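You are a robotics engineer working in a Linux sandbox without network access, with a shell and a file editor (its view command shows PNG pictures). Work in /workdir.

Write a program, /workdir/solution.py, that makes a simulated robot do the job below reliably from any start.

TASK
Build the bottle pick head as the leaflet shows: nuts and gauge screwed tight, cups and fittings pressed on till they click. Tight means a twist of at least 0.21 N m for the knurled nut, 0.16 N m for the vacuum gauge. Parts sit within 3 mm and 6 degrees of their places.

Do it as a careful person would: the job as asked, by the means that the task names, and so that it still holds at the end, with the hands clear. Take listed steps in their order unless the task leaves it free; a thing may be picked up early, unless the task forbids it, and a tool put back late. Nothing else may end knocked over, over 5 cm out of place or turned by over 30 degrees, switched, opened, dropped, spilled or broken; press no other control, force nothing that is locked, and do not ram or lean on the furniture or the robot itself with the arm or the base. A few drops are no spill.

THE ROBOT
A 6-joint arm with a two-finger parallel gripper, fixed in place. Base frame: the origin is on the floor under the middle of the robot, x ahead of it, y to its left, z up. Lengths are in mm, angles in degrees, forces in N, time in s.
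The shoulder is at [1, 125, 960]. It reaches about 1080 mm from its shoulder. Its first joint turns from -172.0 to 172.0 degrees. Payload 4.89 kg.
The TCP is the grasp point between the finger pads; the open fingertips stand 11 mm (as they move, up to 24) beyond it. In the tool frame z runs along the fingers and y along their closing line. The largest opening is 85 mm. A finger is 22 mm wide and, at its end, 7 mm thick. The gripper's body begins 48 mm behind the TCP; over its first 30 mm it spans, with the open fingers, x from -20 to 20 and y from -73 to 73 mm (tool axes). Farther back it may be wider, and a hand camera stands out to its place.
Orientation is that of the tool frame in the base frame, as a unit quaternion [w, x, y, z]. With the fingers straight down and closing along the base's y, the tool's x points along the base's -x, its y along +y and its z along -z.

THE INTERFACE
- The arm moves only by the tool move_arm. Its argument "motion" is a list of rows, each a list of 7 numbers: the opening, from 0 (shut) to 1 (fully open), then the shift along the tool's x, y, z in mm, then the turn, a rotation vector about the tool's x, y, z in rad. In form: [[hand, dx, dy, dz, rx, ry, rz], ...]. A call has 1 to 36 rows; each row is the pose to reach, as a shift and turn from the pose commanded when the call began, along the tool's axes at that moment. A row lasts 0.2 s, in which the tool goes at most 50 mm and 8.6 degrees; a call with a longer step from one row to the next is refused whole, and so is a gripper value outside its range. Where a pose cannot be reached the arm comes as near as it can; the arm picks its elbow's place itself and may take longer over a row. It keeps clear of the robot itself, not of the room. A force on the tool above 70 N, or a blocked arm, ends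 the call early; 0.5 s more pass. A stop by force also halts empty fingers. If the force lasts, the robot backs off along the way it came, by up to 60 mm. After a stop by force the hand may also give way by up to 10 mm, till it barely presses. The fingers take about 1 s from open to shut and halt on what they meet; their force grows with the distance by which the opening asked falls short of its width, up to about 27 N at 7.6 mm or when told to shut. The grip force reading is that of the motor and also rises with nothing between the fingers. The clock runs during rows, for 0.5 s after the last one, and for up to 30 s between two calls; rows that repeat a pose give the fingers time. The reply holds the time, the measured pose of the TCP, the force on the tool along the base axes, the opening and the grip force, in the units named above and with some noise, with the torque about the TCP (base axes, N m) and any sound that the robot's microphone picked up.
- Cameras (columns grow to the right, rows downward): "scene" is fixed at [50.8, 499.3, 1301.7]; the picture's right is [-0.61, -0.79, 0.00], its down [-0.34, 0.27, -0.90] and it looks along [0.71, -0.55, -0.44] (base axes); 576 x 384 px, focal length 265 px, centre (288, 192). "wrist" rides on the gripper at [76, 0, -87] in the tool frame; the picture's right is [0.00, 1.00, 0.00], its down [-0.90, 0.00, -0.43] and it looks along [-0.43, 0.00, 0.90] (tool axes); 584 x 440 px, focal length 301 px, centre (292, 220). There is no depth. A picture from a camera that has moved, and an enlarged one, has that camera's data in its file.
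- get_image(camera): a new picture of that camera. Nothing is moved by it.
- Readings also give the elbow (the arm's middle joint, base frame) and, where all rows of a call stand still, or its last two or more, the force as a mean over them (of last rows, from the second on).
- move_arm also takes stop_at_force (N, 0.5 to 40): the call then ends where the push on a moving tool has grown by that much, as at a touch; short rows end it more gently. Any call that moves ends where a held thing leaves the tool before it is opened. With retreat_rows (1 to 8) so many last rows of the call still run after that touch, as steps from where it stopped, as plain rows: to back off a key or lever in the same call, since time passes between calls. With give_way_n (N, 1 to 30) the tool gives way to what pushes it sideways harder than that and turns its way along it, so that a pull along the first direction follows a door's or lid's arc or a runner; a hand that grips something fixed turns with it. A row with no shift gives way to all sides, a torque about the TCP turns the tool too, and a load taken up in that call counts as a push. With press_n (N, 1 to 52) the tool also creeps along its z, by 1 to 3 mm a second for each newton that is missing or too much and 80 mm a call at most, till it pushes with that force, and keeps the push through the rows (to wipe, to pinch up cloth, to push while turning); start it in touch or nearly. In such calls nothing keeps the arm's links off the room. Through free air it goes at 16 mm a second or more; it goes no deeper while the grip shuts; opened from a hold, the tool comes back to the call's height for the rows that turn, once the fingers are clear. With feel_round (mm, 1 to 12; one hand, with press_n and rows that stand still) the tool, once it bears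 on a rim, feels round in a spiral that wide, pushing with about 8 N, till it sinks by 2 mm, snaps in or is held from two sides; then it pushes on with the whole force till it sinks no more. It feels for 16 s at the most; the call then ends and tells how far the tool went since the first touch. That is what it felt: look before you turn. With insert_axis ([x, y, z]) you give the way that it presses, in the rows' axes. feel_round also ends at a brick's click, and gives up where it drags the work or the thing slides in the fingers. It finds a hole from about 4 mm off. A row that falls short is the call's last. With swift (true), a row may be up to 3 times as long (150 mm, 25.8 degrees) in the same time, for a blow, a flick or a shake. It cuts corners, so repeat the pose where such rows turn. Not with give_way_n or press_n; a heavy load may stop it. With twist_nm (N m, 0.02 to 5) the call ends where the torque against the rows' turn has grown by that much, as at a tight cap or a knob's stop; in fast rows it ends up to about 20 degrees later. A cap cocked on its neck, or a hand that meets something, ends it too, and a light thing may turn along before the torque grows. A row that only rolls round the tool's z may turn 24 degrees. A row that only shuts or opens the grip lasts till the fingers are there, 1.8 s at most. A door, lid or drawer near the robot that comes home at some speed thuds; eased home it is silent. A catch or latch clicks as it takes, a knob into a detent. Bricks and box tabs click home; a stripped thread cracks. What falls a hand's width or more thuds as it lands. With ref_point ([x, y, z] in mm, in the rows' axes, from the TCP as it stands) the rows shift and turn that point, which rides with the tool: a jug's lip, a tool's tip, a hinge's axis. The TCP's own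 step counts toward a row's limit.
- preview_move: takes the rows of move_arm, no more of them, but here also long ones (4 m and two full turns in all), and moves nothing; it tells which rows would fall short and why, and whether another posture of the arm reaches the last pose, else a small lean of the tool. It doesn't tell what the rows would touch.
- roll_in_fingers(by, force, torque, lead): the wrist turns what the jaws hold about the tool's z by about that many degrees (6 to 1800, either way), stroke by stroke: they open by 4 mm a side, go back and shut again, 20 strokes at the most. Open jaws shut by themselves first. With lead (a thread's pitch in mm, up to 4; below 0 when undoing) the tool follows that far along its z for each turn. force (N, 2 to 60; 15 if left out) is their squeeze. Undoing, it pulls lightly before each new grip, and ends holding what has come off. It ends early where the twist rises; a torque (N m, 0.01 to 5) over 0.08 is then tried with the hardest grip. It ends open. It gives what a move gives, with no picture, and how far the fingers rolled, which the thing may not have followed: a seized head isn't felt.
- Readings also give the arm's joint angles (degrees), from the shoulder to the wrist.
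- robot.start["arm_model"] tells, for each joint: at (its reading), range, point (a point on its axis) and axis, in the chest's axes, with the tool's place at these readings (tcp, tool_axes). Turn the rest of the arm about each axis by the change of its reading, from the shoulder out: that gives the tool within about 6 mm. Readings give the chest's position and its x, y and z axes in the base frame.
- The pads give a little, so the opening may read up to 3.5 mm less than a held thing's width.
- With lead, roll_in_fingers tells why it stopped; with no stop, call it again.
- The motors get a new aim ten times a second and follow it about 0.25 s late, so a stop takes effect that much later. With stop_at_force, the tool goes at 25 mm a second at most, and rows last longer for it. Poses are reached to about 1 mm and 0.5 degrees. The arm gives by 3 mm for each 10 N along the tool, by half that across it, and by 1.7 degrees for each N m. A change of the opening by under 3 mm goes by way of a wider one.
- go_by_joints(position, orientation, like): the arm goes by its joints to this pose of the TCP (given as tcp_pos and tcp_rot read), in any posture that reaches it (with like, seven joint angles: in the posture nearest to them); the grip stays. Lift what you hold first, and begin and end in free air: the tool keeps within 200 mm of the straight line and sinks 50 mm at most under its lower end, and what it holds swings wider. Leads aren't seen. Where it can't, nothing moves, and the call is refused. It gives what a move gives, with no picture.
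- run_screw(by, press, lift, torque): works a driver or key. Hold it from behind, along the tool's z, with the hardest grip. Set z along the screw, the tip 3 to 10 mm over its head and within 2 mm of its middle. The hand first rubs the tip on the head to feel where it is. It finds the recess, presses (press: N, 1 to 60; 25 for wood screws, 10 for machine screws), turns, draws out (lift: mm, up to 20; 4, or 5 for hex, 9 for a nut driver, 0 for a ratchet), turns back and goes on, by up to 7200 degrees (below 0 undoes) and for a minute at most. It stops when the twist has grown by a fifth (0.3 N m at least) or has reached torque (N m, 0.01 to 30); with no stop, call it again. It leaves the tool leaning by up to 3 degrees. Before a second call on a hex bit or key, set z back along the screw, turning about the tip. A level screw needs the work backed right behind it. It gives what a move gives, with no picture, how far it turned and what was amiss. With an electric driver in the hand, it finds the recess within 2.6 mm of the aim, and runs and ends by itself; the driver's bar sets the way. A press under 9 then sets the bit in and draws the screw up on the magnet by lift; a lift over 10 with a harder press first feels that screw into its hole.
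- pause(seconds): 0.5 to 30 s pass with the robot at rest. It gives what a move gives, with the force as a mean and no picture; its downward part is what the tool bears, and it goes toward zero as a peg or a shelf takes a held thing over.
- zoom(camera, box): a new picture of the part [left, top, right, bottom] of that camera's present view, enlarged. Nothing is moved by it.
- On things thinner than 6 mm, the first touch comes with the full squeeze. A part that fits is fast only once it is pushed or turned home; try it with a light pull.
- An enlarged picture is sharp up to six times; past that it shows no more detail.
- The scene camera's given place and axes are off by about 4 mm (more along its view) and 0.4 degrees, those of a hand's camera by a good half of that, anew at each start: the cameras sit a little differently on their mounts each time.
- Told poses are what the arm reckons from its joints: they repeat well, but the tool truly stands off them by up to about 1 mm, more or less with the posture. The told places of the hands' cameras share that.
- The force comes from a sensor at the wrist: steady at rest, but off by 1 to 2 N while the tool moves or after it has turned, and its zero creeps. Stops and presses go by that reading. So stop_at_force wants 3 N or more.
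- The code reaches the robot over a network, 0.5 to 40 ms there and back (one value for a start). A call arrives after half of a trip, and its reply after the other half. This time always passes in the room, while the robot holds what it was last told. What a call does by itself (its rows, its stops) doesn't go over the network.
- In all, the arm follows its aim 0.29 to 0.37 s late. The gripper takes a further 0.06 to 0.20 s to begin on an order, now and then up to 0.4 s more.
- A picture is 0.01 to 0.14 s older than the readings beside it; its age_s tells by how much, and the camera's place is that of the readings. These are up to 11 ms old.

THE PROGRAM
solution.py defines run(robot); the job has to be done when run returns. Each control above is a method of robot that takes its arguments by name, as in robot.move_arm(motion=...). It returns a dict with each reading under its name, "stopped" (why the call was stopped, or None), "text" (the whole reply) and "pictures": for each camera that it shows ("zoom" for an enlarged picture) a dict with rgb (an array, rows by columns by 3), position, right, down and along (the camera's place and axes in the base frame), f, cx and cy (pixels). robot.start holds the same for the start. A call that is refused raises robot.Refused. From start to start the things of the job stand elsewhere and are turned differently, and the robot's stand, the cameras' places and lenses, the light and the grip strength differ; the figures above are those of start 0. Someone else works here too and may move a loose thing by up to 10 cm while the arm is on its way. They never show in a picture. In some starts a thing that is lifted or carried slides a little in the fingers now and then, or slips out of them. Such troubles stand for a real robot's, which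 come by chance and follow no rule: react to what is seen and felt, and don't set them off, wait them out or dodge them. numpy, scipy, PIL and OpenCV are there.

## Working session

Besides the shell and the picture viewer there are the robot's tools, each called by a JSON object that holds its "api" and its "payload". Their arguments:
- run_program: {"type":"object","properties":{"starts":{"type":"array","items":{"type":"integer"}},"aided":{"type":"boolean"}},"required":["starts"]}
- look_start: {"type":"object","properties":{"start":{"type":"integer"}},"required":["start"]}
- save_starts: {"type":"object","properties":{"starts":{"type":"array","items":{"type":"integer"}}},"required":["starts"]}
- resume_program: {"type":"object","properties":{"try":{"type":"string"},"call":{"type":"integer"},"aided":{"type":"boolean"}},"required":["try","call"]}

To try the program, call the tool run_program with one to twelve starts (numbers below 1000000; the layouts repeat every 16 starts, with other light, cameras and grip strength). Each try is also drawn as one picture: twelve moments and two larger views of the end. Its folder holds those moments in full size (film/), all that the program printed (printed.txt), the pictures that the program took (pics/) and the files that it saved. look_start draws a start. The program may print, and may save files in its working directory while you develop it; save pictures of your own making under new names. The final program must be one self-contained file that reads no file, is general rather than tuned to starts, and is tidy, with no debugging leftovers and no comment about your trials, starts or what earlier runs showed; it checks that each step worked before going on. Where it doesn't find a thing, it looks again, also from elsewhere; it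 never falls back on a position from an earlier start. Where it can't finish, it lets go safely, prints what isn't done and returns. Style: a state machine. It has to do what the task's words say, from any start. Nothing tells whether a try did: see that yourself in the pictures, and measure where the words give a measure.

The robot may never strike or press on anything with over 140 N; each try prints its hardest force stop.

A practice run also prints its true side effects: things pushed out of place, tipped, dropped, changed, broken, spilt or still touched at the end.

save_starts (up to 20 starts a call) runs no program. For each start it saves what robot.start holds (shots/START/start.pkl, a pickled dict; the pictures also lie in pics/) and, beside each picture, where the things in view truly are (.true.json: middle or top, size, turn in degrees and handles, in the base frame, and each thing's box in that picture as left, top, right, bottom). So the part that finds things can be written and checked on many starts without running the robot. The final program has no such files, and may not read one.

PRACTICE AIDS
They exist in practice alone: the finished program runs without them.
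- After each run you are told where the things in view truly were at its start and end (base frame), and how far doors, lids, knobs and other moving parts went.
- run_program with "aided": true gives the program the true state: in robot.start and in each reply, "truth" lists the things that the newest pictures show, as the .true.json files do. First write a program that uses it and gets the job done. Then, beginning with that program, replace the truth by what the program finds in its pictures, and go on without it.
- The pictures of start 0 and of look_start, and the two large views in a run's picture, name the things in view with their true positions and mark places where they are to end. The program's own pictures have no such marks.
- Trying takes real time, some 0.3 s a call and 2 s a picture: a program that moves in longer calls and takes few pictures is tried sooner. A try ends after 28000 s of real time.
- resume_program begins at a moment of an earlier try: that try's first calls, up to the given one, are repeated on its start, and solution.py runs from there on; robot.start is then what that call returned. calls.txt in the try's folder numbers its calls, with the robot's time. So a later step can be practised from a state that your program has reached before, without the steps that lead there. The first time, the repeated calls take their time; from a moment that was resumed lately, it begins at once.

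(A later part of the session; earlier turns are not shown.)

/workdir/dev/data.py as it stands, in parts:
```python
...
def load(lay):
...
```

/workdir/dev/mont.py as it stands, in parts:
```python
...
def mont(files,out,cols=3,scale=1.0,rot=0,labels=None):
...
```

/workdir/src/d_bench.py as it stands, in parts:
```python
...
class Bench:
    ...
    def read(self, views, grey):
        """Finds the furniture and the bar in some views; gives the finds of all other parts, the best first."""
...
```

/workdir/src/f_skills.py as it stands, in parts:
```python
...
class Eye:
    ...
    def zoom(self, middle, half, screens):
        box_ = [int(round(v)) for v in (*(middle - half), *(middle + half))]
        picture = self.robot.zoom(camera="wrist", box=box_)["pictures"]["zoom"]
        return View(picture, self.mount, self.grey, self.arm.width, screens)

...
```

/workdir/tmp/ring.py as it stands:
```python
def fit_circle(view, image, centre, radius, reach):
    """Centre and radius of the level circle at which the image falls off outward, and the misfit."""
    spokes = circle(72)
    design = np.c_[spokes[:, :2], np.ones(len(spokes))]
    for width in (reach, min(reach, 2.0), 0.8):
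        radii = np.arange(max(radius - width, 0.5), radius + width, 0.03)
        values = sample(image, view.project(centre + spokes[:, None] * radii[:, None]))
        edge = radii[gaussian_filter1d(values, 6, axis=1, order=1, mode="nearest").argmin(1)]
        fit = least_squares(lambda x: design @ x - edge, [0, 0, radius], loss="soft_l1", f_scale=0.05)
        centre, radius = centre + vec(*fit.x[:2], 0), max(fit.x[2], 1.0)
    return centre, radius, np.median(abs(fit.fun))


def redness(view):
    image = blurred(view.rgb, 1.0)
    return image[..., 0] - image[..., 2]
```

```bash
cd /workdir && cat src/g_job.py dev/tail.py dev/lib2.py dev/data.py dev/world.py
```

```text
# ----------------------------------------------------------------- the job

# Bearings at which the manifold is looked for.
BEARINGS = (15, 55, -30, -70, 90, 35, -10, -50, 75)
# Views that calibrate the camera: ring, yaw, slope, distance and angle off the fingers' line.
RING_VIEWS = ((0, 0, 20, 330, 20), (1, 0, 20, 330, 20), (1, 0, 8, 190, 30), (1, 110, 28, 190, 28), (1, 0, 28, 190, 28),
              (0, 0, 0, 190, 0), (0, 0, 48, 210, 32), (0, -110, 28, 190, 28))
# Views of the bench: u, v, yaw and slope.  The second round is for things that the first one missed.
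SURVEY_ROUNDS = (
    [(-70, v, 0, 24) for v in (-450, -225, 0, 225, 450)] + [(130, v, -90, 16) for v in (400, 80, -240)]
    + [(130, v, 90, 16) for v in (-400, -80, 240)],
    [(250, 450, 0, 35), (0, 330, -40, 45), (90, 110, -125, 35), (-20, 60, 0, 52), (220, 0, 0, 35),
     (-20, -60, 20, 50), (90, -110, 125, 35), (0, -330, 40, 45), (250, -450, 0, 35)])
MOST_TRIES = 9


class State(enum.Enum):
    FIND = enum.auto()
    CALIBRATE = enum.auto()
    SURVEY = enum.auto()
    CHOOSE = enum.auto()
    LOOK = enum.auto()
    PLAN = enum.auto()
    PICK = enum.auto()
    PUT = enum.auto()
    CHECK = enum.auto()
    TIGHTEN = enum.auto()
    RECOVER = enum.auto()
    FINISH = enum.auto()


class Job:
    """The state machine: each state is the method of its name, which returns the next state."""

    def __init__(self, robot):
        self.robot, self.arm = robot, Arm(robot)
        self.eye = Eye(robot, self.arm)
        self.rings = self.bench = self.hand = self.planner = None
        self.seat = None    # the seat that is next to be filled
        self.thing = None   # the part that is being dealt with
        self.stance = None  # from where it is taken
        self.goal = None    # the seat to which it goes, on the manifold or on the table
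        self.aside = False  # whether it is only moved out of the way
        self.troubles = 0

    def run(self):
        state = State.FIND
        while state:
            try:
                state = getattr(self, state.name.lower())()
            except (Trouble, self.robot.Refused) as trouble:
                print(f"{state.name.lower()}: {trouble}")
                self.troubles += 1
                state = None if state is State.FINISH else State.RECOVER if self.troubles < 40 else State.FINISH
        self.report()

    def find(self):
        """Sweeps the camera over the room in front till it sees the manifold's two rings."""
        arm, height = self.arm, self.arm.base[2] - 168
        arm.opening = FULL_OPENING
        arm.move(arm.aim.shifted(max(height + 310 - arm.aim.p[2], 0) * Z), settle=0)
        for bearing in BEARINGS:
            centre = level(arm.base) + 640 * direction(bearing) + height * Z
            arm.move(*arm.sweep(vantage(centre, bearing, 24, 480, 12), 38))
            self.rings = find_rings(self.eye.overview(), centre)
            if self.rings is not None:
                return State.CALIBRATE
        return State.FINISH

    def calibrate(self):
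        """Looks at the rings from several sides, to learn where the manifold is and how the camera sits."""
        arm, eye, sightings, offsets = self.arm, self.eye, [], []
        self.set_up_bench()
        for ring, yaw, slope, distance, off in RING_VIEWS:
            bearing = heading(self.rings[ring] - arm.base) - 10
            self.hand.look_from(vantage(self.rings[ring], bearing + yaw, slope, distance, off), floor=110)
            for which in (0, 1) if distance > 300 else (ring,):
                view = eye.close_up(self.rings[which], 65)
                pixel = ring_pixel(view, self.rings[which], red=bool(which))
                offsets.append(view.tool.p - arm.pose.p)
                sightings += [(view, which, pixel)] * (pixel is not None)
            eye.mount, self.rings = adjust(sightings, self.rings)
        if len(sightings) < len(RING_VIEWS) or abs(norm(self.rings[0] - self.rings[1]) - PORT_SPACING) > 1.5:
            raise Trouble("the manifold's rings were not seen well")
        arm.rebase(np.mean(offsets, 0))
        self.set_up_bench()
        return State.SURVEY

    def set_up_bench(self):
        blue, red = self.rings
        self.bench = Bench(Pose((blue + red) / 2 - RING_HEIGHT * Z, turn(Z, heading(blue - red) - 90)))
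        self.hand = Hand(self.robot, self.arm, self.eye, self.bench)
        self.planner = self.hand.planner

    def survey(self):
        """Looks over the whole bench and finds everything on it anew."""
        bench, views = self.bench, []
        for seat in bench.exposed_springs():
            seat.filled = self.sits(seat, self.hand.examine(seat.part, seated=True))
        for shots in SURVEY_ROUNDS:
            for u, v, yaw, slope in shots:
                target = bench.frame.out([u, v, TABLE])
                pose = vantage(target, heading(bench.frame.R[:, 0]) + yaw, slope, 440, 12)
                self.hand.look_from(self.planner.within_reach(pose, target), floor=150)
                views += self.eye.overview()
            if self.eye.grey is None:
                self.eye.grey = np.median([view.rgb[::8, ::8] for view in views], (0, 1, 2))
            self.confirm(bench.read(views, self.eye.grey))
            if not any(bench.missing(seat.kind) > 0 for seat in bench.seats):
                break
        return State.CHOOSE

    def confirm(self, finds):
        """Takes the best finds of each kind as the loose parts, after a close look at the doubtful ones."""
        bench = self.bench
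        for thing in finds:
            if bench.missing(thing.kind) > 0:
                thing = thing if thing.score > SURELY_SEEN - 0.08 else self.hand.examine(thing)
                bench.loose += distinct([thing] if thing else [], bench.loose + bench.fitted)

    def choose(self):
        """Picks the next seat and a part for it."""
        self.seat = next((seat for seat in self.bench.seats if not seat.done), None)
        if not self.seat or self.seat.tries >= MOST_TRIES:
            return State.FINISH
        self.seat.tries += 1
        if self.seat.filled:
            return State.CHECK
        parts = [thing for thing in self.bench.loose if thing.kind is self.seat.kind]
        if not parts:
            self.seat.tries += 3
            return State.SURVEY
        self.thing, self.aside = min(parts, key=lambda thing: norm(thing.pose.p - self.arm.aim.p)), False
        return State.LOOK

    def look(self):
        """Makes sure of the part's pose just before it is taken."""
        loose, found = self.bench.loose, self.hand.examine(self.thing)
        if not found:
            raise Trouble(f"the {self.thing.kind.name} is no longer where it was")
        loose[loose.index(self.thing)] = self.thing = found
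        return State.PLAN

    def plan(self):
        """Decides whether the part goes to its seat, or to a free place first, or another one must make way."""
        thing, others = self.thing, [other for other in self.bench.loose if other is not self.thing]
        plan = self.planner.errand(thing, None if self.aside else self.seat)
        if plan:
            in_way = riders(thing, others)
        else:
            others = [other for other in others if other.kind is not BAR]
            plan = self.planner.errand(thing, None if self.aside else self.seat, others)
            if not plan:
                raise Trouble(f"the fingers cannot get at the {thing.kind.name}")
            in_way = [other for other in others if self.planner.touches(plan[0], other)]
        for other in in_way:
            if not self.aside and self.planner.errand(other, None):
                self.thing, self.aside = other, True
                return State.LOOK
        self.stance, self.goal = plan
        return State.PICK

    def pick(self):
        self.hand.pick(self.thing, self.stance)
        return State.PUT

    def put(self):
        self.set_down(self.goal)
        return State.CHECK if self.goal is self.seat else State.CHOOSE

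    def set_down(self, seat):
        part = self.hand.put(seat)
        if seat is self.seat:
            seat.filled = True
        else:
            self.bench.loose.append(part)

    def sits(self, seat, part):
        """Whether a part that was seen is on its seat, or on its way down the thread there."""
        if not part:
            return False
        off = part.pose.p - seat.pose.p
        lowest = -2.5 - (seat.thread[0] if seat.thread else 0)
        return norm(level(off)) < 2.5 and lowest < off[2] < 2.2 and min(part.tilt, 180 - part.tilt) < 7

    def check(self):
        """Looks whether the part sits where it should."""
        self.thing = self.hand.examine(self.seat.part, seated=True)
        if not self.sits(self.seat, self.thing):
            self.seat.filled = False
            if self.thing:
                self.bench.loose.append(self.thing)
                return State.CHOOSE
            raise Trouble(f"the {self.seat.kind.name} did not stay on its seat")
        return State.CHOOSE if self.seat.done else State.TIGHTEN

    def tighten(self):
        """Screws the part down, and looks whether it has reached the end of its thread."""
        seat = self.seat
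        twisted = self.hand.tighten(seat, self.thing)
        home = Thing(seat.kind, seat.pose.shifted(-seat.thread[0] * Z))
        part = self.hand.examine(home, seated=True)
        seat.tight = bool(twisted and part and norm(part.pose.p - home.pose.p) < 2)
        return State.CHOOSE

    def recover(self):
        """Gets the hand free and empty after a trouble."""
        if not self.hand or self.eye.grey is None:
            return State.FIND
        self.free_hand()
        return State.SURVEY

    def free_hand(self):
        arm, hand = self.arm, self.hand
        if hand.hold:
            arm.move(arm.aim.shifted(15 * Z), step=3, stop_at_force=12)
            hand.check_grip()
            hand.see_hold()
            berth = not arm.reply["stopped"] and self.planner.berth_for(hand.hold)
            if berth:
                return self.set_down(berth)
            arm.move(arm.aim.shifted(-150 * Z), step=3, stop_at_force=4)
            hand.hold = None
        if arm.opening < arm.width - 2:
            arm.grip(min(arm.width + 8, FULL_OPENING))
        arm.move(arm.aim.at(0, 0, -45), step=5, stop_at_force=15)

    def finish(self):
        """Leaves the hand empty and well above the work."""
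        if self.hand:
            self.free_hand()
            above = self.bench.frame.out([-90, 0, 260])
            self.hand.travel(Pose(above, tool_axes(heading(above - self.arm.base))), floor=150)

    def report(self):
        left = [seat.kind.name for seat in self.bench.seats if not seat.done] if self.bench else ["no manifold found"]
        print("Not done: " + ", ".join(left) if left else "The pick head is built.")


def run(robot):
    Job(robot).run()


# ---- development logging
import pickle, time, traceback, os
np.set_printoptions(suppress=True, linewidth=220, precision=1)
_LOG = open('log.txt', 'w'); _REC = []; _J = []
def _say(*a): print('%5.0f' % _J[0].arm.reply['t'], '#%d' % len(_REC), *a, file=_LOG, flush=True)
def _t(t):
    if not t: return 'None'
    return '%s %s tilt %.0f s%.2f' % (t.kind.name.split()[-1], _J[0].bench.frame.into(t.pose.p), t.tilt, t.score)
class _Robot:
    def __init__(self, robot):
        self._r, self.start, self.Refused = robot, robot.start, robot.Refused
    def __getattr__(self, name):
        def call(**kw):
            try: r = getattr(self._r, name)(**kw)
            except self.Refused as e:
                _REC.append((name, kw, str(e))); raise
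            d = dict(r); d['pictures'] = {k: {a: b for a, b in p.items() if a != 'rgb'} for k, p in (r.get('pictures') or {}).items()}
            _REC.append((name, kw, d))
            if _J and (r.get('stopped') or r.get('heard')):
                _say('     ', name, {k: v for k, v in kw.items() if k not in ('motion', 'insert_axis')}, str(r.get('stopped'))[:60], '| heard', r.get('heard'), 'F', r.get('wrist_force'), 'w', r.get('grip_width'), r.get('the tool went since the first touch', ''), r.get('fingers rolled', ''))
            return r
        return call
def _wrap(cls, name, show):
    f = getattr(cls, name)
    def g(self, *a, **k):
        t0 = time.process_time()
        try: r = f(self, *a, **k)
        except Trouble as e:
            if cls is Job: _say('TROUBLE', name, e)
            raise
        s = show(self, r, *a)
        if s: _say(s, '(%.0fs)' % (time.process_time() - t0) if time.process_time() - t0 > 4 else '')
        return r
    setattr(cls, name, g)
_refit, _fits = refit, []
def refit(*a, **k):
    r = _refit(*a, **k); _fits.append(r); del _fits[:-8]; return r
def _hold(self, r):
    o = max(_fits[1:], key=lambda t: t.score); tool = self.arm.pose
    return '   hold slid=%s %s slant %.1f | still s%.2f | other s%.2f %s %.0f' % (r, self.hold.pose.p, self.hold.slant, _fits[0].score, o.score, (o.pose.p - _fits[0].pose.p) @ tool.R, angle(o.pose.axis, _fits[0].pose.axis))
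_wrap(Hand, 'examine', lambda s, r, t, *a: '   examine ' + _t(t) + ' -> ' + (('%s tilt %.0f s%.2f' % ((r.pose.p - t.pose.p) @ s.bench.frame.R, r.tilt, r.score)) if r else 'None'))
_wrap(Hand, 'see_hold', _hold)
_wrap(Hand, 'lower', lambda s, r, seat, st, sp: '   lower %s off %s lean %.0f' % (r, (s.arm.pose.p - st.pose.p) @ s.bench.frame.R, angle(st.pose.axis, -Z)))
_wrap(Job, 'calibrate', lambda s, r: 'cal %s rings %s bias %s' % (s.eye.mount.round(2).tolist(), s.rings.ravel(), s.arm.bias))
_wrap(Job, 'survey', lambda s, r: 'survey ' + '; '.join(_t(t) for t in s.bench.loose) + ' MISSING %s' % {q.kind.name for q in s.bench.seats if s.bench.missing(q.kind) > 0})
_wrap(Job, 'plan', lambda s, r: 'PLAN ' + _t(s.thing) + (' first' if r is State.LOOK else ' cost %.1f lean %.0f hold %s slant %.0f open %d -> %s' % (s.stance.cost, angle(s.stance.pose.axis, -Z), s.stance.hold.pose.p, s.stance.hold.slant, s.stance.opening, 'SEAT' if s.goal is s.seat else _t(s.goal.part))))
for _n in ('find', 'choose', 'look', 'pick', 'put', 'check', 'recover', 'finish'): _wrap(Job, _n, lambda s, r: None)
_wrap(Job, 'tighten', lambda s, r: '   tight %s' % s.seat.tight)
def run(robot):
    robot = _Robot(robot); job = Job(robot); _J.append(job); t0 = time.time()
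    try:
        if '_hook' in globals(): _hook(job)
        job.run()
        if job.bench and not os.environ.get('REPLAY'):
            M = job.bench.frame
            for v in (80, -80):
                job.hand.look_from(vantage(M.out([30, v, 30]), heading(M.R[:, 0]), 50, 330, 15)); job.eye.close_up(M.out([30, v, 35]), 170)
    finally:
        print('cpu %.0f wall %.0f' % (time.process_time(), time.time() - t0))
        if not os.environ.get('REPLAY'):
            pickle.dump(({k: v for k, v in robot.start.items() if k != 'pictures'}, _REC), open('rec.pkl', 'wb'))
exec(open('/workdir/dev/lib.py').read())
import json,time
def rawpics(run):
    out=[]
    for f in sorted(glob.glob(run+'/pics/*zoom.png'),key=lambda f:int(os.path.basename(f).split('_')[0])):
        d=json.load(open(f[:-3]+'json')); d['rgb']=np.array(Image.open(f).convert('RGB')); out.append(d)
    return out
def draw(v,things,k=1,gam=0.7,label=True):
    im=cv2.resize((255*(v.rgb/255.)**gam).astype(np.uint8),None,fx=k,fy=k,interpolation=cv2.INTER_CUBIC)
    for t in things:
        f=Fit(t.kind,[v],[t.pose.p],[t.pose.R])
        for view,which,outline,n,off,far,seen,st in f.matches(1):
            px=v.pixels(outline[0,0]+v.eye.into(t.pose.p))
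            for p,fa,s in zip(px,far[0],seen[0]):
                cv2.circle(im,tuple(((p+.5)*k-.5).round().astype(int).tolist()),1 if v.scale(t.pose.p)*k>2.5 else 0,(0,0,255) if not s else (0,255,0) if fa<max(0.4,0.8/v.scale(t.pose.p)) else (255,0,255),-1)
            if label: cv2.putText(im,'%s %.2f'%(t.kind.name.split()[-1][:3],t.score),tuple((px.max(0)*k).astype(int).tolist()),0,0.4,(255,255,0),1)
    return im
exec(open('/workdir/dev/lib2.py').read()); exec(open('/workdir/tmp/ring.py').read())
RUNS={int(r.split('start')[1])%16:r for r in glob.glob('/workdir/runs/019_*')+glob.glob('/workdir/runs/020_*')}
def load(lay):
    run=RUNS[lay]
    L=pickle.load(open(run+'/log.pkl','rb')); P=rawpics(run); x0=L['cal']; obs=[]
    if os.path.exists(run+'/x.npy'): x=np.load(run+'/x.npy')
    else:
        for d,(tag,w) in zip(P,L['pics']):
            if tag not in('survey','find','cal'): continue
            v=View(d,x0[:6],None,85,[])
            for j in (0,1):
                C=x0[6+3*j:9+3*j]
                if v.inside(v.project(C),25):
                    c,r,e=fit_circle(v,redness(v)*(2*j-1),C,13.9,6)
                    if abs(r-13.9)<0.5 and e<0.25: obs.append((j,v,v.project(c),v.scale(C)))
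        def res(x):
            o=[]
            for j,v,uv,s in obs:
                v.remount(x[:6]); o.append((v.project(x[6+3*j:9+3*j])-uv)/s*(1 if s>3 else 0.4))
            return np.r_[np.ravel(o),x[:3]*0.03,x[3:6]*0.4,(x[8]-x[11])*0.3]
        x=least_squares(res,x0).x; np.save(run+'/x.npy',x); print(lay,len(obs),'x0',x0[[0,1,2,3,4,5,8,11]],'x',x[[0,1,2,3,4,5,8,11]],res(x)[:-7].std().round(3))
    b,r=x[6:9],x[9:12]; M=Pose((b+r)/2,turn(Z,heading(b-r)-90))
    grey=np.median(np.array([d['rgb'][::8,::8] for d,(tag,w) in zip(P,L['pics']) if tag=='survey']).reshape(-1,3),0)
    V=[View(d,x[:6],grey,w,[Bench(M).table]+manifold_solids(M)[:2]) for d,(tag,w) in zip(P,L['pics'])]
    for v,(tag,w) in zip(V,L['pics']): v.tag=tag
    T=[]
    for t in sum(L['truth'][::-1],[]):
        if not any(t['name']==u['name'] and norm(vec(*t['centre'])-u['centre'])<6 for u in T): T.append(t)
    return T,V,M
def ortho(views,M,us,vs,h,fn):
    pts=M.out(lattice(us,vs,[h])[:,:,0]); acc=0; n=1e-6
    for v in views:
        px,idx,seen=v.locate(v.eye.into(pts)); im=np.atleast_3d(sample(fn(v),px)).astype(float)
        acc=acc+im*seen[...,None]; n=n+seen[...,None]
    return acc/n,n[...,0]
def furnish(lay):
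    T,V,M=load(lay); S=[v for v in V if v.tag=='survey']; f=RUNS[lay]+'/furn.pkl'
    if not os.path.exists(f):
        P=[find_plate(k,S,M,TABLE+top)[0].pose for k,top in ((BAR,20),(STEM_BOARD,18),(CUP_BOARD,18))]
        P.append(find_leaflet(S,M)[0])
        pickle.dump([(p.p,p.R) for p in P],open(f,'wb')); return furnish(lay)
    P=[Pose(*q) for q in pickle.load(open(f,'rb'))]
    solids=[Bench(M).table]+manifold_solids(M)+BAR.solids(P[0])+rest_solids(P[0])+STEM_BOARD.solids(P[1])+CUP_BOARD.solids(P[2])+leaflet_solids(P[3])
    for v in V: v.screens=v.screens[3:]+[s for s in solids if not s.round]
    return T,V,S,M,P,Solids(solids)
def all_spots(M,solids):
    spots=M.out(lattice(np.arange(-215,300,4),np.arange(-620,620,4),TABLE+vec(0,8,19,52)).reshape(-1,3))
    spots=spots[solids.gap(spots)<2.5]
    return spots[solids.gap(spots+7*Z)>4]
exec(open('/workdir/dev/data.py').read())
def world(lay):
    run=RUNS[lay]; x=np.load(run+'/x.npy'); b,r=x[6:9],x[9:12]; M=Pose((b+r)/2-.4*Z,turn(Z,heading(b-r)-90))
    P=[Pose(*q) for q in pickle.load(open(run+'/furn.pkl','rb'))]
    class R: start=pickle.load(open('/workdir/shots/%d/start.pkl'%lay,'rb'))
    arm=Arm(R); B=Bench(M)
    B.furniture.update(rest=rest_solids(P[0]),sb=STEM_BOARD.solids(P[1]),cb=CUP_BOARD.solids(P[2]),lf=leaflet_solids(P[3]))
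    F=[Thing(PARTS[k],Pose(p,R),s) for k,p,R,s in pickle.load(open(run+'/found.pkl','rb'))]
    B.loose=[Thing(BAR,P[0])]+sum([[t for t in F if t.kind is k][:k.count] for k in PARTS],[])
    return arm,B,Planner(arm,B)
```

```bash
cd /workdir && cat dev/lib.py; cat dev/mont.py; ls runs/021_start67 | head; cut -c1-200 runs/021_start67/log.txt | head -70; ls runs/021_start67/pics | sed -n 1,10p; ls runs/021_start67/pics | wc -l
```

```text
import sys,pickle,glob,os
sys.path.insert(0,'/workdir/dev')
for _f in sorted(glob.glob('/workdir/src/*.py')): exec(compile(open(_f).read(),_f,'exec'))
from mont import mont
from PIL import Image
np.set_printoptions(suppress=True,linewidth=200,precision=2)
def toview(d):
    v=View.__new__(View); v.__dict__.update(d)
    for k in ('told','tool','eye'): setattr(v,k,Pose(**d[k]))
    return v
def plane(v,O,ax,ay,xr,yr,ppm,grid=10,gam=0.6):
    xs=np.arange(xr[0],xr[1],1/ppm); ys=np.arange(yr[0],yr[1],1/ppm)
    P=np.asarray(O,float)+xs[None,:,None]*np.asarray(ax,float)+ys[:,None,None]*np.asarray(ay,float)
    im=sample(v.rgb,v.project(P))
    im=(255*(im/255.)**gam).astype(np.uint8)
    ov=im.copy()
    for g in range(int(np.ceil(xr[0]/grid))*grid,xr[1],grid):
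        c=int(round((g-xr[0])*ppm)); cv2.line(ov,(c,0),(c,9999),(0,255,0),1)
    for g in range(int(np.ceil(yr[0]/grid))*grid,yr[1],grid):
        c=int(round((g-yr[0])*ppm)); cv2.line(ov,(0,c),(9999,c),(0,255,0),1)
    im=cv2.addWeighted(im,0.7,ov,0.3,0)
    st=grid*(1 if grid*ppm>35 else 2)
    for g in range(int(np.ceil(xr[0]/st))*st,xr[1],st): cv2.putText(im,str(g),(int((g-xr[0])*ppm)+1,10),0,0.35,(255,0,255),1)
    for g in range(int(np.ceil(yr[0]/st))*st,yr[1],st): cv2.putText(im,str(g),(0,int((g-yr[0])*ppm)-1),0,0.35,(255,0,255),1)
    return im
def hcat(ims,out='tmp/m.png'):
    H=max(i.shape[0] for i in ims)
    Image.fromarray(np.hstack([np.pad(i,((0,H-i.shape[0]),(0,4),(0,0))) for i in ims])).save(out)
import sys
from PIL import Image, ImageDraw
def mont(files,out,cols=3,scale=1.0,rot=0,labels=None):
    ims=[(Image.open(f) if isinstance(f,str) else Image.fromarray(f)).convert('RGB') for f in files]
    ims=[im.rotate(rot) if rot else im for im in ims]
    w,h=int(ims[0].width*scale),int(ims[0].height*scale)
    rows=(len(ims)+cols-1)//cols
    M=Image.new('RGB',(w*cols,h*rows))
    for i,im in enumerate(ims):
        im=im.resize((w,h),Image.LANCZOS)
        lab=labels[i] if labels else (files[i].split('/')[-1] if isinstance(files[i],str) else str(i))
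        d=ImageDraw.Draw(im); d.rectangle([0,0,6*len(lab)+4,12],fill='black'); d.text((2,0),lab,fill='yellow')
        M.paste(im,((i%cols)*w,(i//cols)*h))
    M.save(out)
if __name__=='__main__':
    mont(sys.argv[5:],sys.argv[1],int(sys.argv[2]),float(sys.argv[3]),int(sys.argv[4]))
calls.txt
film
film.png
log.txt
pics
printed.txt
rec.pkl
solution.py
   42 #29 cal [-1.56, 0.35, -1.18, 0.22, -0.33, -0.11] rings [ 520.2 -216.2  792.4  520.1 -386.3  792.3] bias [ 0.3 -1.5  0.3] 
   82 #62 survey bar [-114.6   -0.2  -36.3] tilt 1 s0.72; sleeve [-128.8  207.8  -37.6] tilt 0 s0.79; sleeve [ 92.3 449.9 -37.6] tilt 0 s0.76; nut [-60.  401.1 -27.2] tilt 1 s0.68; cup [ 100.3 -449.2 
  120 #66    examine sleeve [ 92.3 449.9 -37.6] tilt 0 s0.76 -> [-0.3 -0.1 -0.3] tilt 0 s0.84 
  120 #66 PLAN sleeve [ 92.  449.8 -37.9] tilt 0 s0.84 cost 0.2 lean 0 hold [ 0.   0.  21.6] slant 0 open 33 -> SEAT 
  134 #73    hold slid=False [ 0.4  0.1 21.5] slant 0.1 | still s0.58 | other s0.59 [-0.2  0.   0.3] 0 
  138 #76       move_arm {'stop_at_force': 3.5} stopped in row 36: the force on the tool changed by as much  | heard None F [-0.2, 0.2, 0.2] w 19.6  
  146 #76    lower True off [-0.5 -0.3  0.1] lean 0 
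  156 #82    examine sleeve [ 50. 140.  14.] tilt 0 s0.00 -> [-0.2 -0.4  0.1] tilt 0 s0.71 
  165 #86    examine sleeve [-128.8  207.8  -37.6] tilt 0 s0.79 -> [-0.2  0.3 -0.1] tilt 0 s0.77 
  165 #86 PLAN sleeve [-129.1  208.1  -37.7] tilt 0 s0.77 cost 0.2 lean 0 hold [ 0.   0.  21.6] slant 0 open 33 -> SEAT 
  179 #93    hold slid=False [-0.3  0.1 21.6] slant 0.1 | still s0.53 | other s0.54 [-0.4  0.   0.5] 0 
  182 #95       move_arm {'stop_at_force': 3.5} stopped in row 36: the force on the tool changed by as much  | heard None F [0.5, -0.2, 0.0] w 19.2  
  190 #95    lower True off [0.2 0.5 0.2] lean 0 
  200 #101    examine sleeve [  50. -140.   14.] tilt 0 s0.00 -> [ 0.2  0.4 -0.3] tilt 0 s0.71 
  207 #105    examine spring [-40.8 156.7 -39.7] tilt 2 s0.59 -> [-0.6  0.2 -0. ] tilt 1 s0.72 
  207 #105 PLAN spring [-41.4 157.  -39.8] tilt 1 s0.72 cost 2.1 lean 1 hold [-3.   0.  20.3] slant 0 open 29 -> SEAT 
  220 #112    hold slid=False [-2.7  0.2 20.2] slant 0.4 | still s0.52 | other s0.59 [-1.2  0.   1.5] 0 
  223 #114       move_arm {'stop_at_force': 3.5} stopped in row 12: the force on the tool changed by as much  | heard None F [0.5, 0.0, -0.5] w 15.3  
  226 #114    lower True off [-0.3  0.3 -0.4] lean 0 
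  236 #120    examine spring [50.  78.   8.3] tilt 0 s0.00 -> [0.1 0.3 0.4] tilt 0 s0.66 
  243 #124    examine spring [ 19.2 185.8 -40.2] tilt 4 s0.56 -> [-0.2 -0.   0.4] tilt 0 s0.67 
  243 #124 PLAN spring [ 18.9 185.8 -39.8] tilt 0 s0.67 cost 3.0 lean 0 hold [ 0.   0.  20.3] slant 0 open 29 -> SEAT 
  255 #131    hold slid=False [-0.1  0.2 20.4] slant 1.2 | still s0.46 | other s0.51 [ 6.8 -0.2 -8.7] 12 
  259 #134       move_arm {'stop_at_force': 3.5} stopped in row 11: the force on the tool changed by as much  | heard None F [0.1, 0.2, 0.6] w 15.5  
  262 #134    lower True off [0.  0.4 0. ] lean 1 
  271 #140    examine spring [50.  26.   8.3] tilt 0 s0.00 -> [-0.4  0.5 -0.6] tilt 1 s0.64 
  279 #144    examine spring [-158.8   88.8  -39.5] tilt 1 s0.64 -> [-0.2 -0.  -0.6] tilt 0 s0.68 
  279 #144 PLAN spring [-159.    88.8  -40.1] tilt 0 s0.68 cost 1.0 lean 0 hold [ 0.   0.  20.3] slant 0 open 29 -> SEAT 
  295 #151    hold slid=True [ 6.4  0.1 12. ] slant 14.5 | still s0.37 | other s0.52 [ 6.5 -0.  -8.7] 14 
  295 #151 TROUBLE put the coil spring sits badly in the fingers
  297 #153    hold slid=False [ 6.4  0.1 12. ] slant 14.6 | still s0.50 | other s0.54 [-9.4  0.  12. ] 16 
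  297 #154       move_arm {'stop_at_force': 4} stopped in row 16: the force on the tool changed by as much  | heard None F [0.1, 0.0, 0.9] w 15.3  
  312 #160    examine spring [50.  78.   8.3] tilt 0 s0.00 -> [-0.2  0.6  0.3] tilt 0 s0.66 
  319 #164    examine spring [50.  26.   8.3] tilt 0 s0.00 -> [-0.5  0.5  0.5] tilt 1 s0.65 
  358 #197 survey bar [-114.5   -0.1  -36.5] tilt 1 s0.72; nut [-60.  401.2 -27.1] tilt 0 s0.68; nut [113.6 -14.9 -45.8] tilt 1 s0.66; cup [ 100.4 -449.1  -37.2] tilt 1 s0.66; cup [-176.6 -199.1  -37.
  388 #201    examine spring [ 50.3 -26.3   9.5] tilt 1 s0.60 -> [-0.   0.1 -0.7] tilt 1 s0.65 
  388 #201 PLAN spring [ 50.3 -26.2   8.8] tilt 1 s0.65 cost 1.1 lean 1 hold [ 0.   0.  20.3] slant 0 open 29 -> SEAT 
  400 #208    hold slid=False [-0.3  0.1 20.4] slant 0.7 | still s0.52 | other s0.56 [ 6.9 -0.1 -8.6] 13 
  402 #210       move_arm {'stop_at_force': 3.5} stopped in row 10: the force on the tool changed by as much  | heard None F [0.1, 0.3, 0.0] w 15.5  
  405 #210    lower True off [0.2 0.1 0.6] lean 1 
  415 #216    examine spring [ 50.  -26.    8.3] tilt 0 s0.00 -> [-0.3  0.3  0.3] tilt 0 s0.61 
  423 #220    examine spring [116.5 388.9 -39.9] tilt 2 s0.51 -> [-0.6 -0.2 -0.2] tilt 0 s0.71 
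  423 #220 PLAN spring [115.9 388.7 -40.2] tilt 0 s0.71 cost 0.9 lean 0 hold [ 0.   0.  20.3] slant 0 open 29 -> SEAT 
  427 #222 TROUBLE pick the coil spring is no longer where it was
  438 #227    examine spring [50.  78.   8.3] tilt 0 s0.00 -> [0.1 0.5 0.8] tilt 1 s0.65 
  444 #231    examine spring [50.  26.   8.3] tilt 0 s0.00 -> [-0.3  0.4 -0.1] tilt 2 s0.59 
  451 #235    examine spring [ 50.  -26.    8.3] tilt 0 s0.00 -> [ 0.3 -0.3  1.2] tilt 1 s0.66 
  490 #268 survey bar [-114.7   -0.3  -36.6] tilt 1 s0.73; nut [-60.1 401.2 -27.6] tilt 1 s0.69; gauge [-181.2 -124.2  -33.2] tilt 0 s0.66; cup [-176.8 -199.3  -37.9] tilt 0 s0.66; nut [113.5 -15.1 -4
  524 #272    examine spring [116.3 388.9 -40.1] tilt 2 s0.49 -> [-0.4 -0.2  1.5] tilt 0 s0.67 
  524 #272 PLAN spring [115.9 388.7 -38.7] tilt 0 s0.67 cost 0.9 lean 0 hold [ 0.   0.  20.3] slant 0 open 29 -> SEAT 
  528 #274 TROUBLE pick the coil spring is no longer where it was
  539 #279    examine spring [50.  78.   8.3] tilt 0 s0.00 -> [0.1 0.5 0.9] tilt 1 s0.63 
  545 #283    examine spring [50.  26.   8.3] tilt 0 s0.00 -> [-0.   0.7  1.1] tilt 1 s0.57 
  552 #287    examine spring [ 50.  -26.    8.3] tilt 0 s0.00 -> [ 0.3 -0.1  1. ] tilt 1 s0.64 
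  590 #320 survey bar [-114.7   -0.2  -36.4] tilt 1 s0.72; nut [-60.1 401.1 -27.1] tilt 1 s0.68; cup [ 100.5 -449.3  -37.1] tilt 1 s0.68; gauge [-181.1 -123.9  -33.4] tilt 1 s0.64; cup [-176.9 -199.1 
  625 #324    examine spring [116.3 388.9 -39.8] tilt 2 s0.50 -> [-0.4 -0.4  0.1] tilt 0 s0.65 
  625 #324 PLAN spring [115.9 388.5 -39.7] tilt 0 s0.65 cost 0.9 lean 0 hold [ 0.   0.  20.3] slant 0 open 29 -> SEAT 
  629 #326 TROUBLE pick the coil spring is no longer where it was
  640 #331    examine spring [50.  78.   8.3] tilt 0 s0.00 -> [ 0.1  0.4 -0.1] tilt 1 s0.64 
  646 #335    examine spring [50.  26.   8.3] tilt 0 s0.00 -> [-0.2  0.5 -0.5] tilt 2 s0.60 
  652 #339    examine spring [ 50.  -26.    8.3] tilt 0 s0.00 -> [ 0.1 -0.1  0. ] tilt 1 s0.65 
  692 #372 survey bar [-114.6   -0.2  -36.6] tilt 1 s0.72; nut [-60.2 401.2 -27.4] tilt 1 s0.69; gauge [-180.9 -124.1  -33. ] tilt 1 s0.67; cup [-176.7 -199.1  -37.5] tilt 1 s0.65; nut [113.7 -15.  -4
  722 #376    examine spring [116.2 388.9 -40. ] tilt 1 s0.50 -> [-0.2 -0.4  0.6] tilt 0 s0.68 
  722 #376 PLAN spring [116.  388.6 -39.4] tilt 0 s0.68 cost 0.9 lean 0 hold [ 0.   0.  20.3] slant 0 open 29 -> SEAT 
  726 #378 TROUBLE pick the coil spring is no longer where it was
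  736 #383    examine spring [50.  78.   8.3] tilt 0 s0.00 -> [0.  0.2 1.1] tilt 1 s0.63 
  743 #387    examine spring [50.  26.   8.3] tilt 0 s0.00 -> [-0.1  0.2 -0.7] tilt 1 s0.59 
  750 #391    examine spring [ 50.  -26.    8.3] tilt 0 s0.00 -> [ 0.1 -0.  -0.2] tilt 1 s0.65 
  788 #424 survey bar [-114.6   -0.1  -36.3] tilt 1 s0.74; cup [-176.6 -199.1  -37.8] tilt 0 s0.67; nut [113.5 -15.  -45.6] tilt 1 s0.67; gauge [-180.9 -124.1  -33. ] tilt 1 s0.67; cup [ 100.8 -449.4 
  818 #428    examine spring [116.1 388.9 -39.8] tilt 2 s0.53 -> [-0.1 -0.2  0.6] tilt 0 s0.68 
000_scene.json
000_scene.png
000_wrist.json
000_wrist.png
001_wrist.json
001_wrist.png
005_zoom.json
005_zoom.png
006_zoom.json
006_zoom.png
766
```

```bash
cd /workdir && ls runs/021_start67/pics | grep -E "^(073|112|131|151|153|208|222|221|068|107)_.*png"; python dev/mont.py tmp/m.png 3 0.8 0 runs/021_start67/pics/{073,112,131,151,208,222}_zoom.png
```

```text
073_zoom.png
112_zoom.png
208_zoom.png
221_zoom.pngTraceback (most recent call last):
  File "/workdir/dev/mont.py", line 16, in <module>
    mont(sys.argv[5:],sys.argv[1],int(sys.argv[2]),float(sys.argv[3]),int(sys.argv[4]))
    ~~~~^^^^^^^^^^^^^^^^^^^^^^^^^^^^^^^^^^^^^^^^^^^^^^^^^^^^^^^^^^^^^^^^^^^^^^^^^^^^^^^
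  File "/workdir/dev/mont.py", line 4, in mont
    ims=[(Image.open(f) if isinstance(f,str) else Image.fromarray(f)).convert('RGB') for f in files]
          ~~~~~~~~~~^^^
    fp = builtins.open(filename, "rb")
FileNotFoundError: [Errno 2] No such file or directory: 'runs/021_start67/pics/131_zoom.png'
```

View /workdir/tmp/m.png

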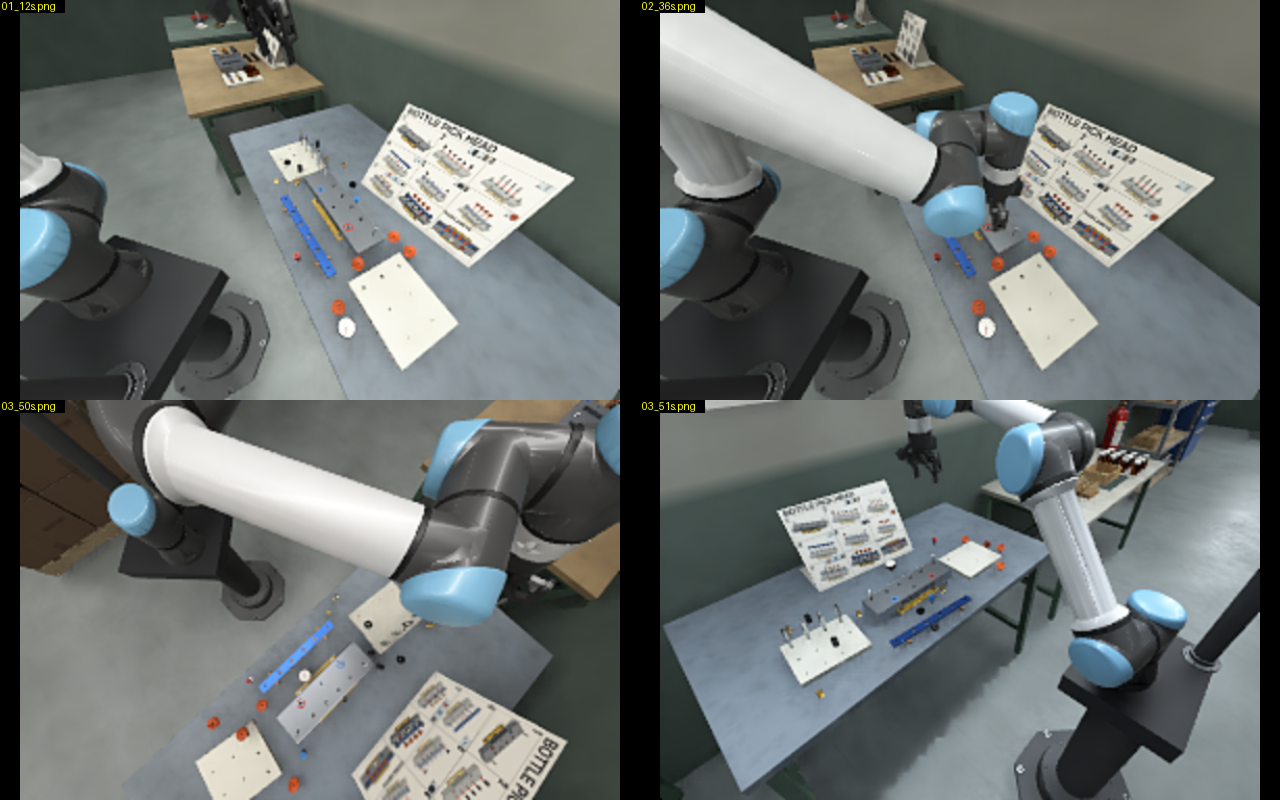

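```bash
cd /workdir && cat > dev/rp.py <<'EOF'
# replay helpers: R=Run('021_start67'); R.pic(call)
exec(open('/workdir/dev/lib2.py').read())
class Run:
    def __init__(s,name):
        s.dir=sorted(glob.glob('/workdir/runs/*_start%s'%name))[-1] if not os.path.exists(str(name)) else name
        d=pickle.load(open(s.dir+'/rec.pkl','rb')); s.start,s.rec=d[:2]; s.snaps=d[2] if len(d)>2 else []
        fs=sorted(glob.glob(s.dir+'/pics/*zoom.png'),key=lambda f:int(os.path.basename(f).split('_')[0]))
        zs=[i+1 for i,r in enumerate(s.rec) if r[0]=='zoom' and not isinstance(r[2],str)]
        s.files=dict(zip(zs,fs)); assert len(zs)==len(fs),(len(zs),len(fs))
    def pic(s,n):
        n=max(k for k in s.files if k<=n)
        d=dict(s.rec[n-1][2]['pictures']['zoom']); d['rgb']=np.array(Image.open(s.files[n]).convert('RGB')); return d
    def show(s,ns,cols=3,scale=0.75,gam=0.7):
        mont([(255*(s.pic(n)['rgb']/255.)**gam).astype(np.uint8) for n in ns],'/workdir/tmp/m.png',cols,scale,labels=[str(n) for n in ns])
EOF
python -c "
exec(open('dev/rp.py').read())
R=Run(67); R.show([73,112,131,151,208,222])"
```

```text
(no output)
```

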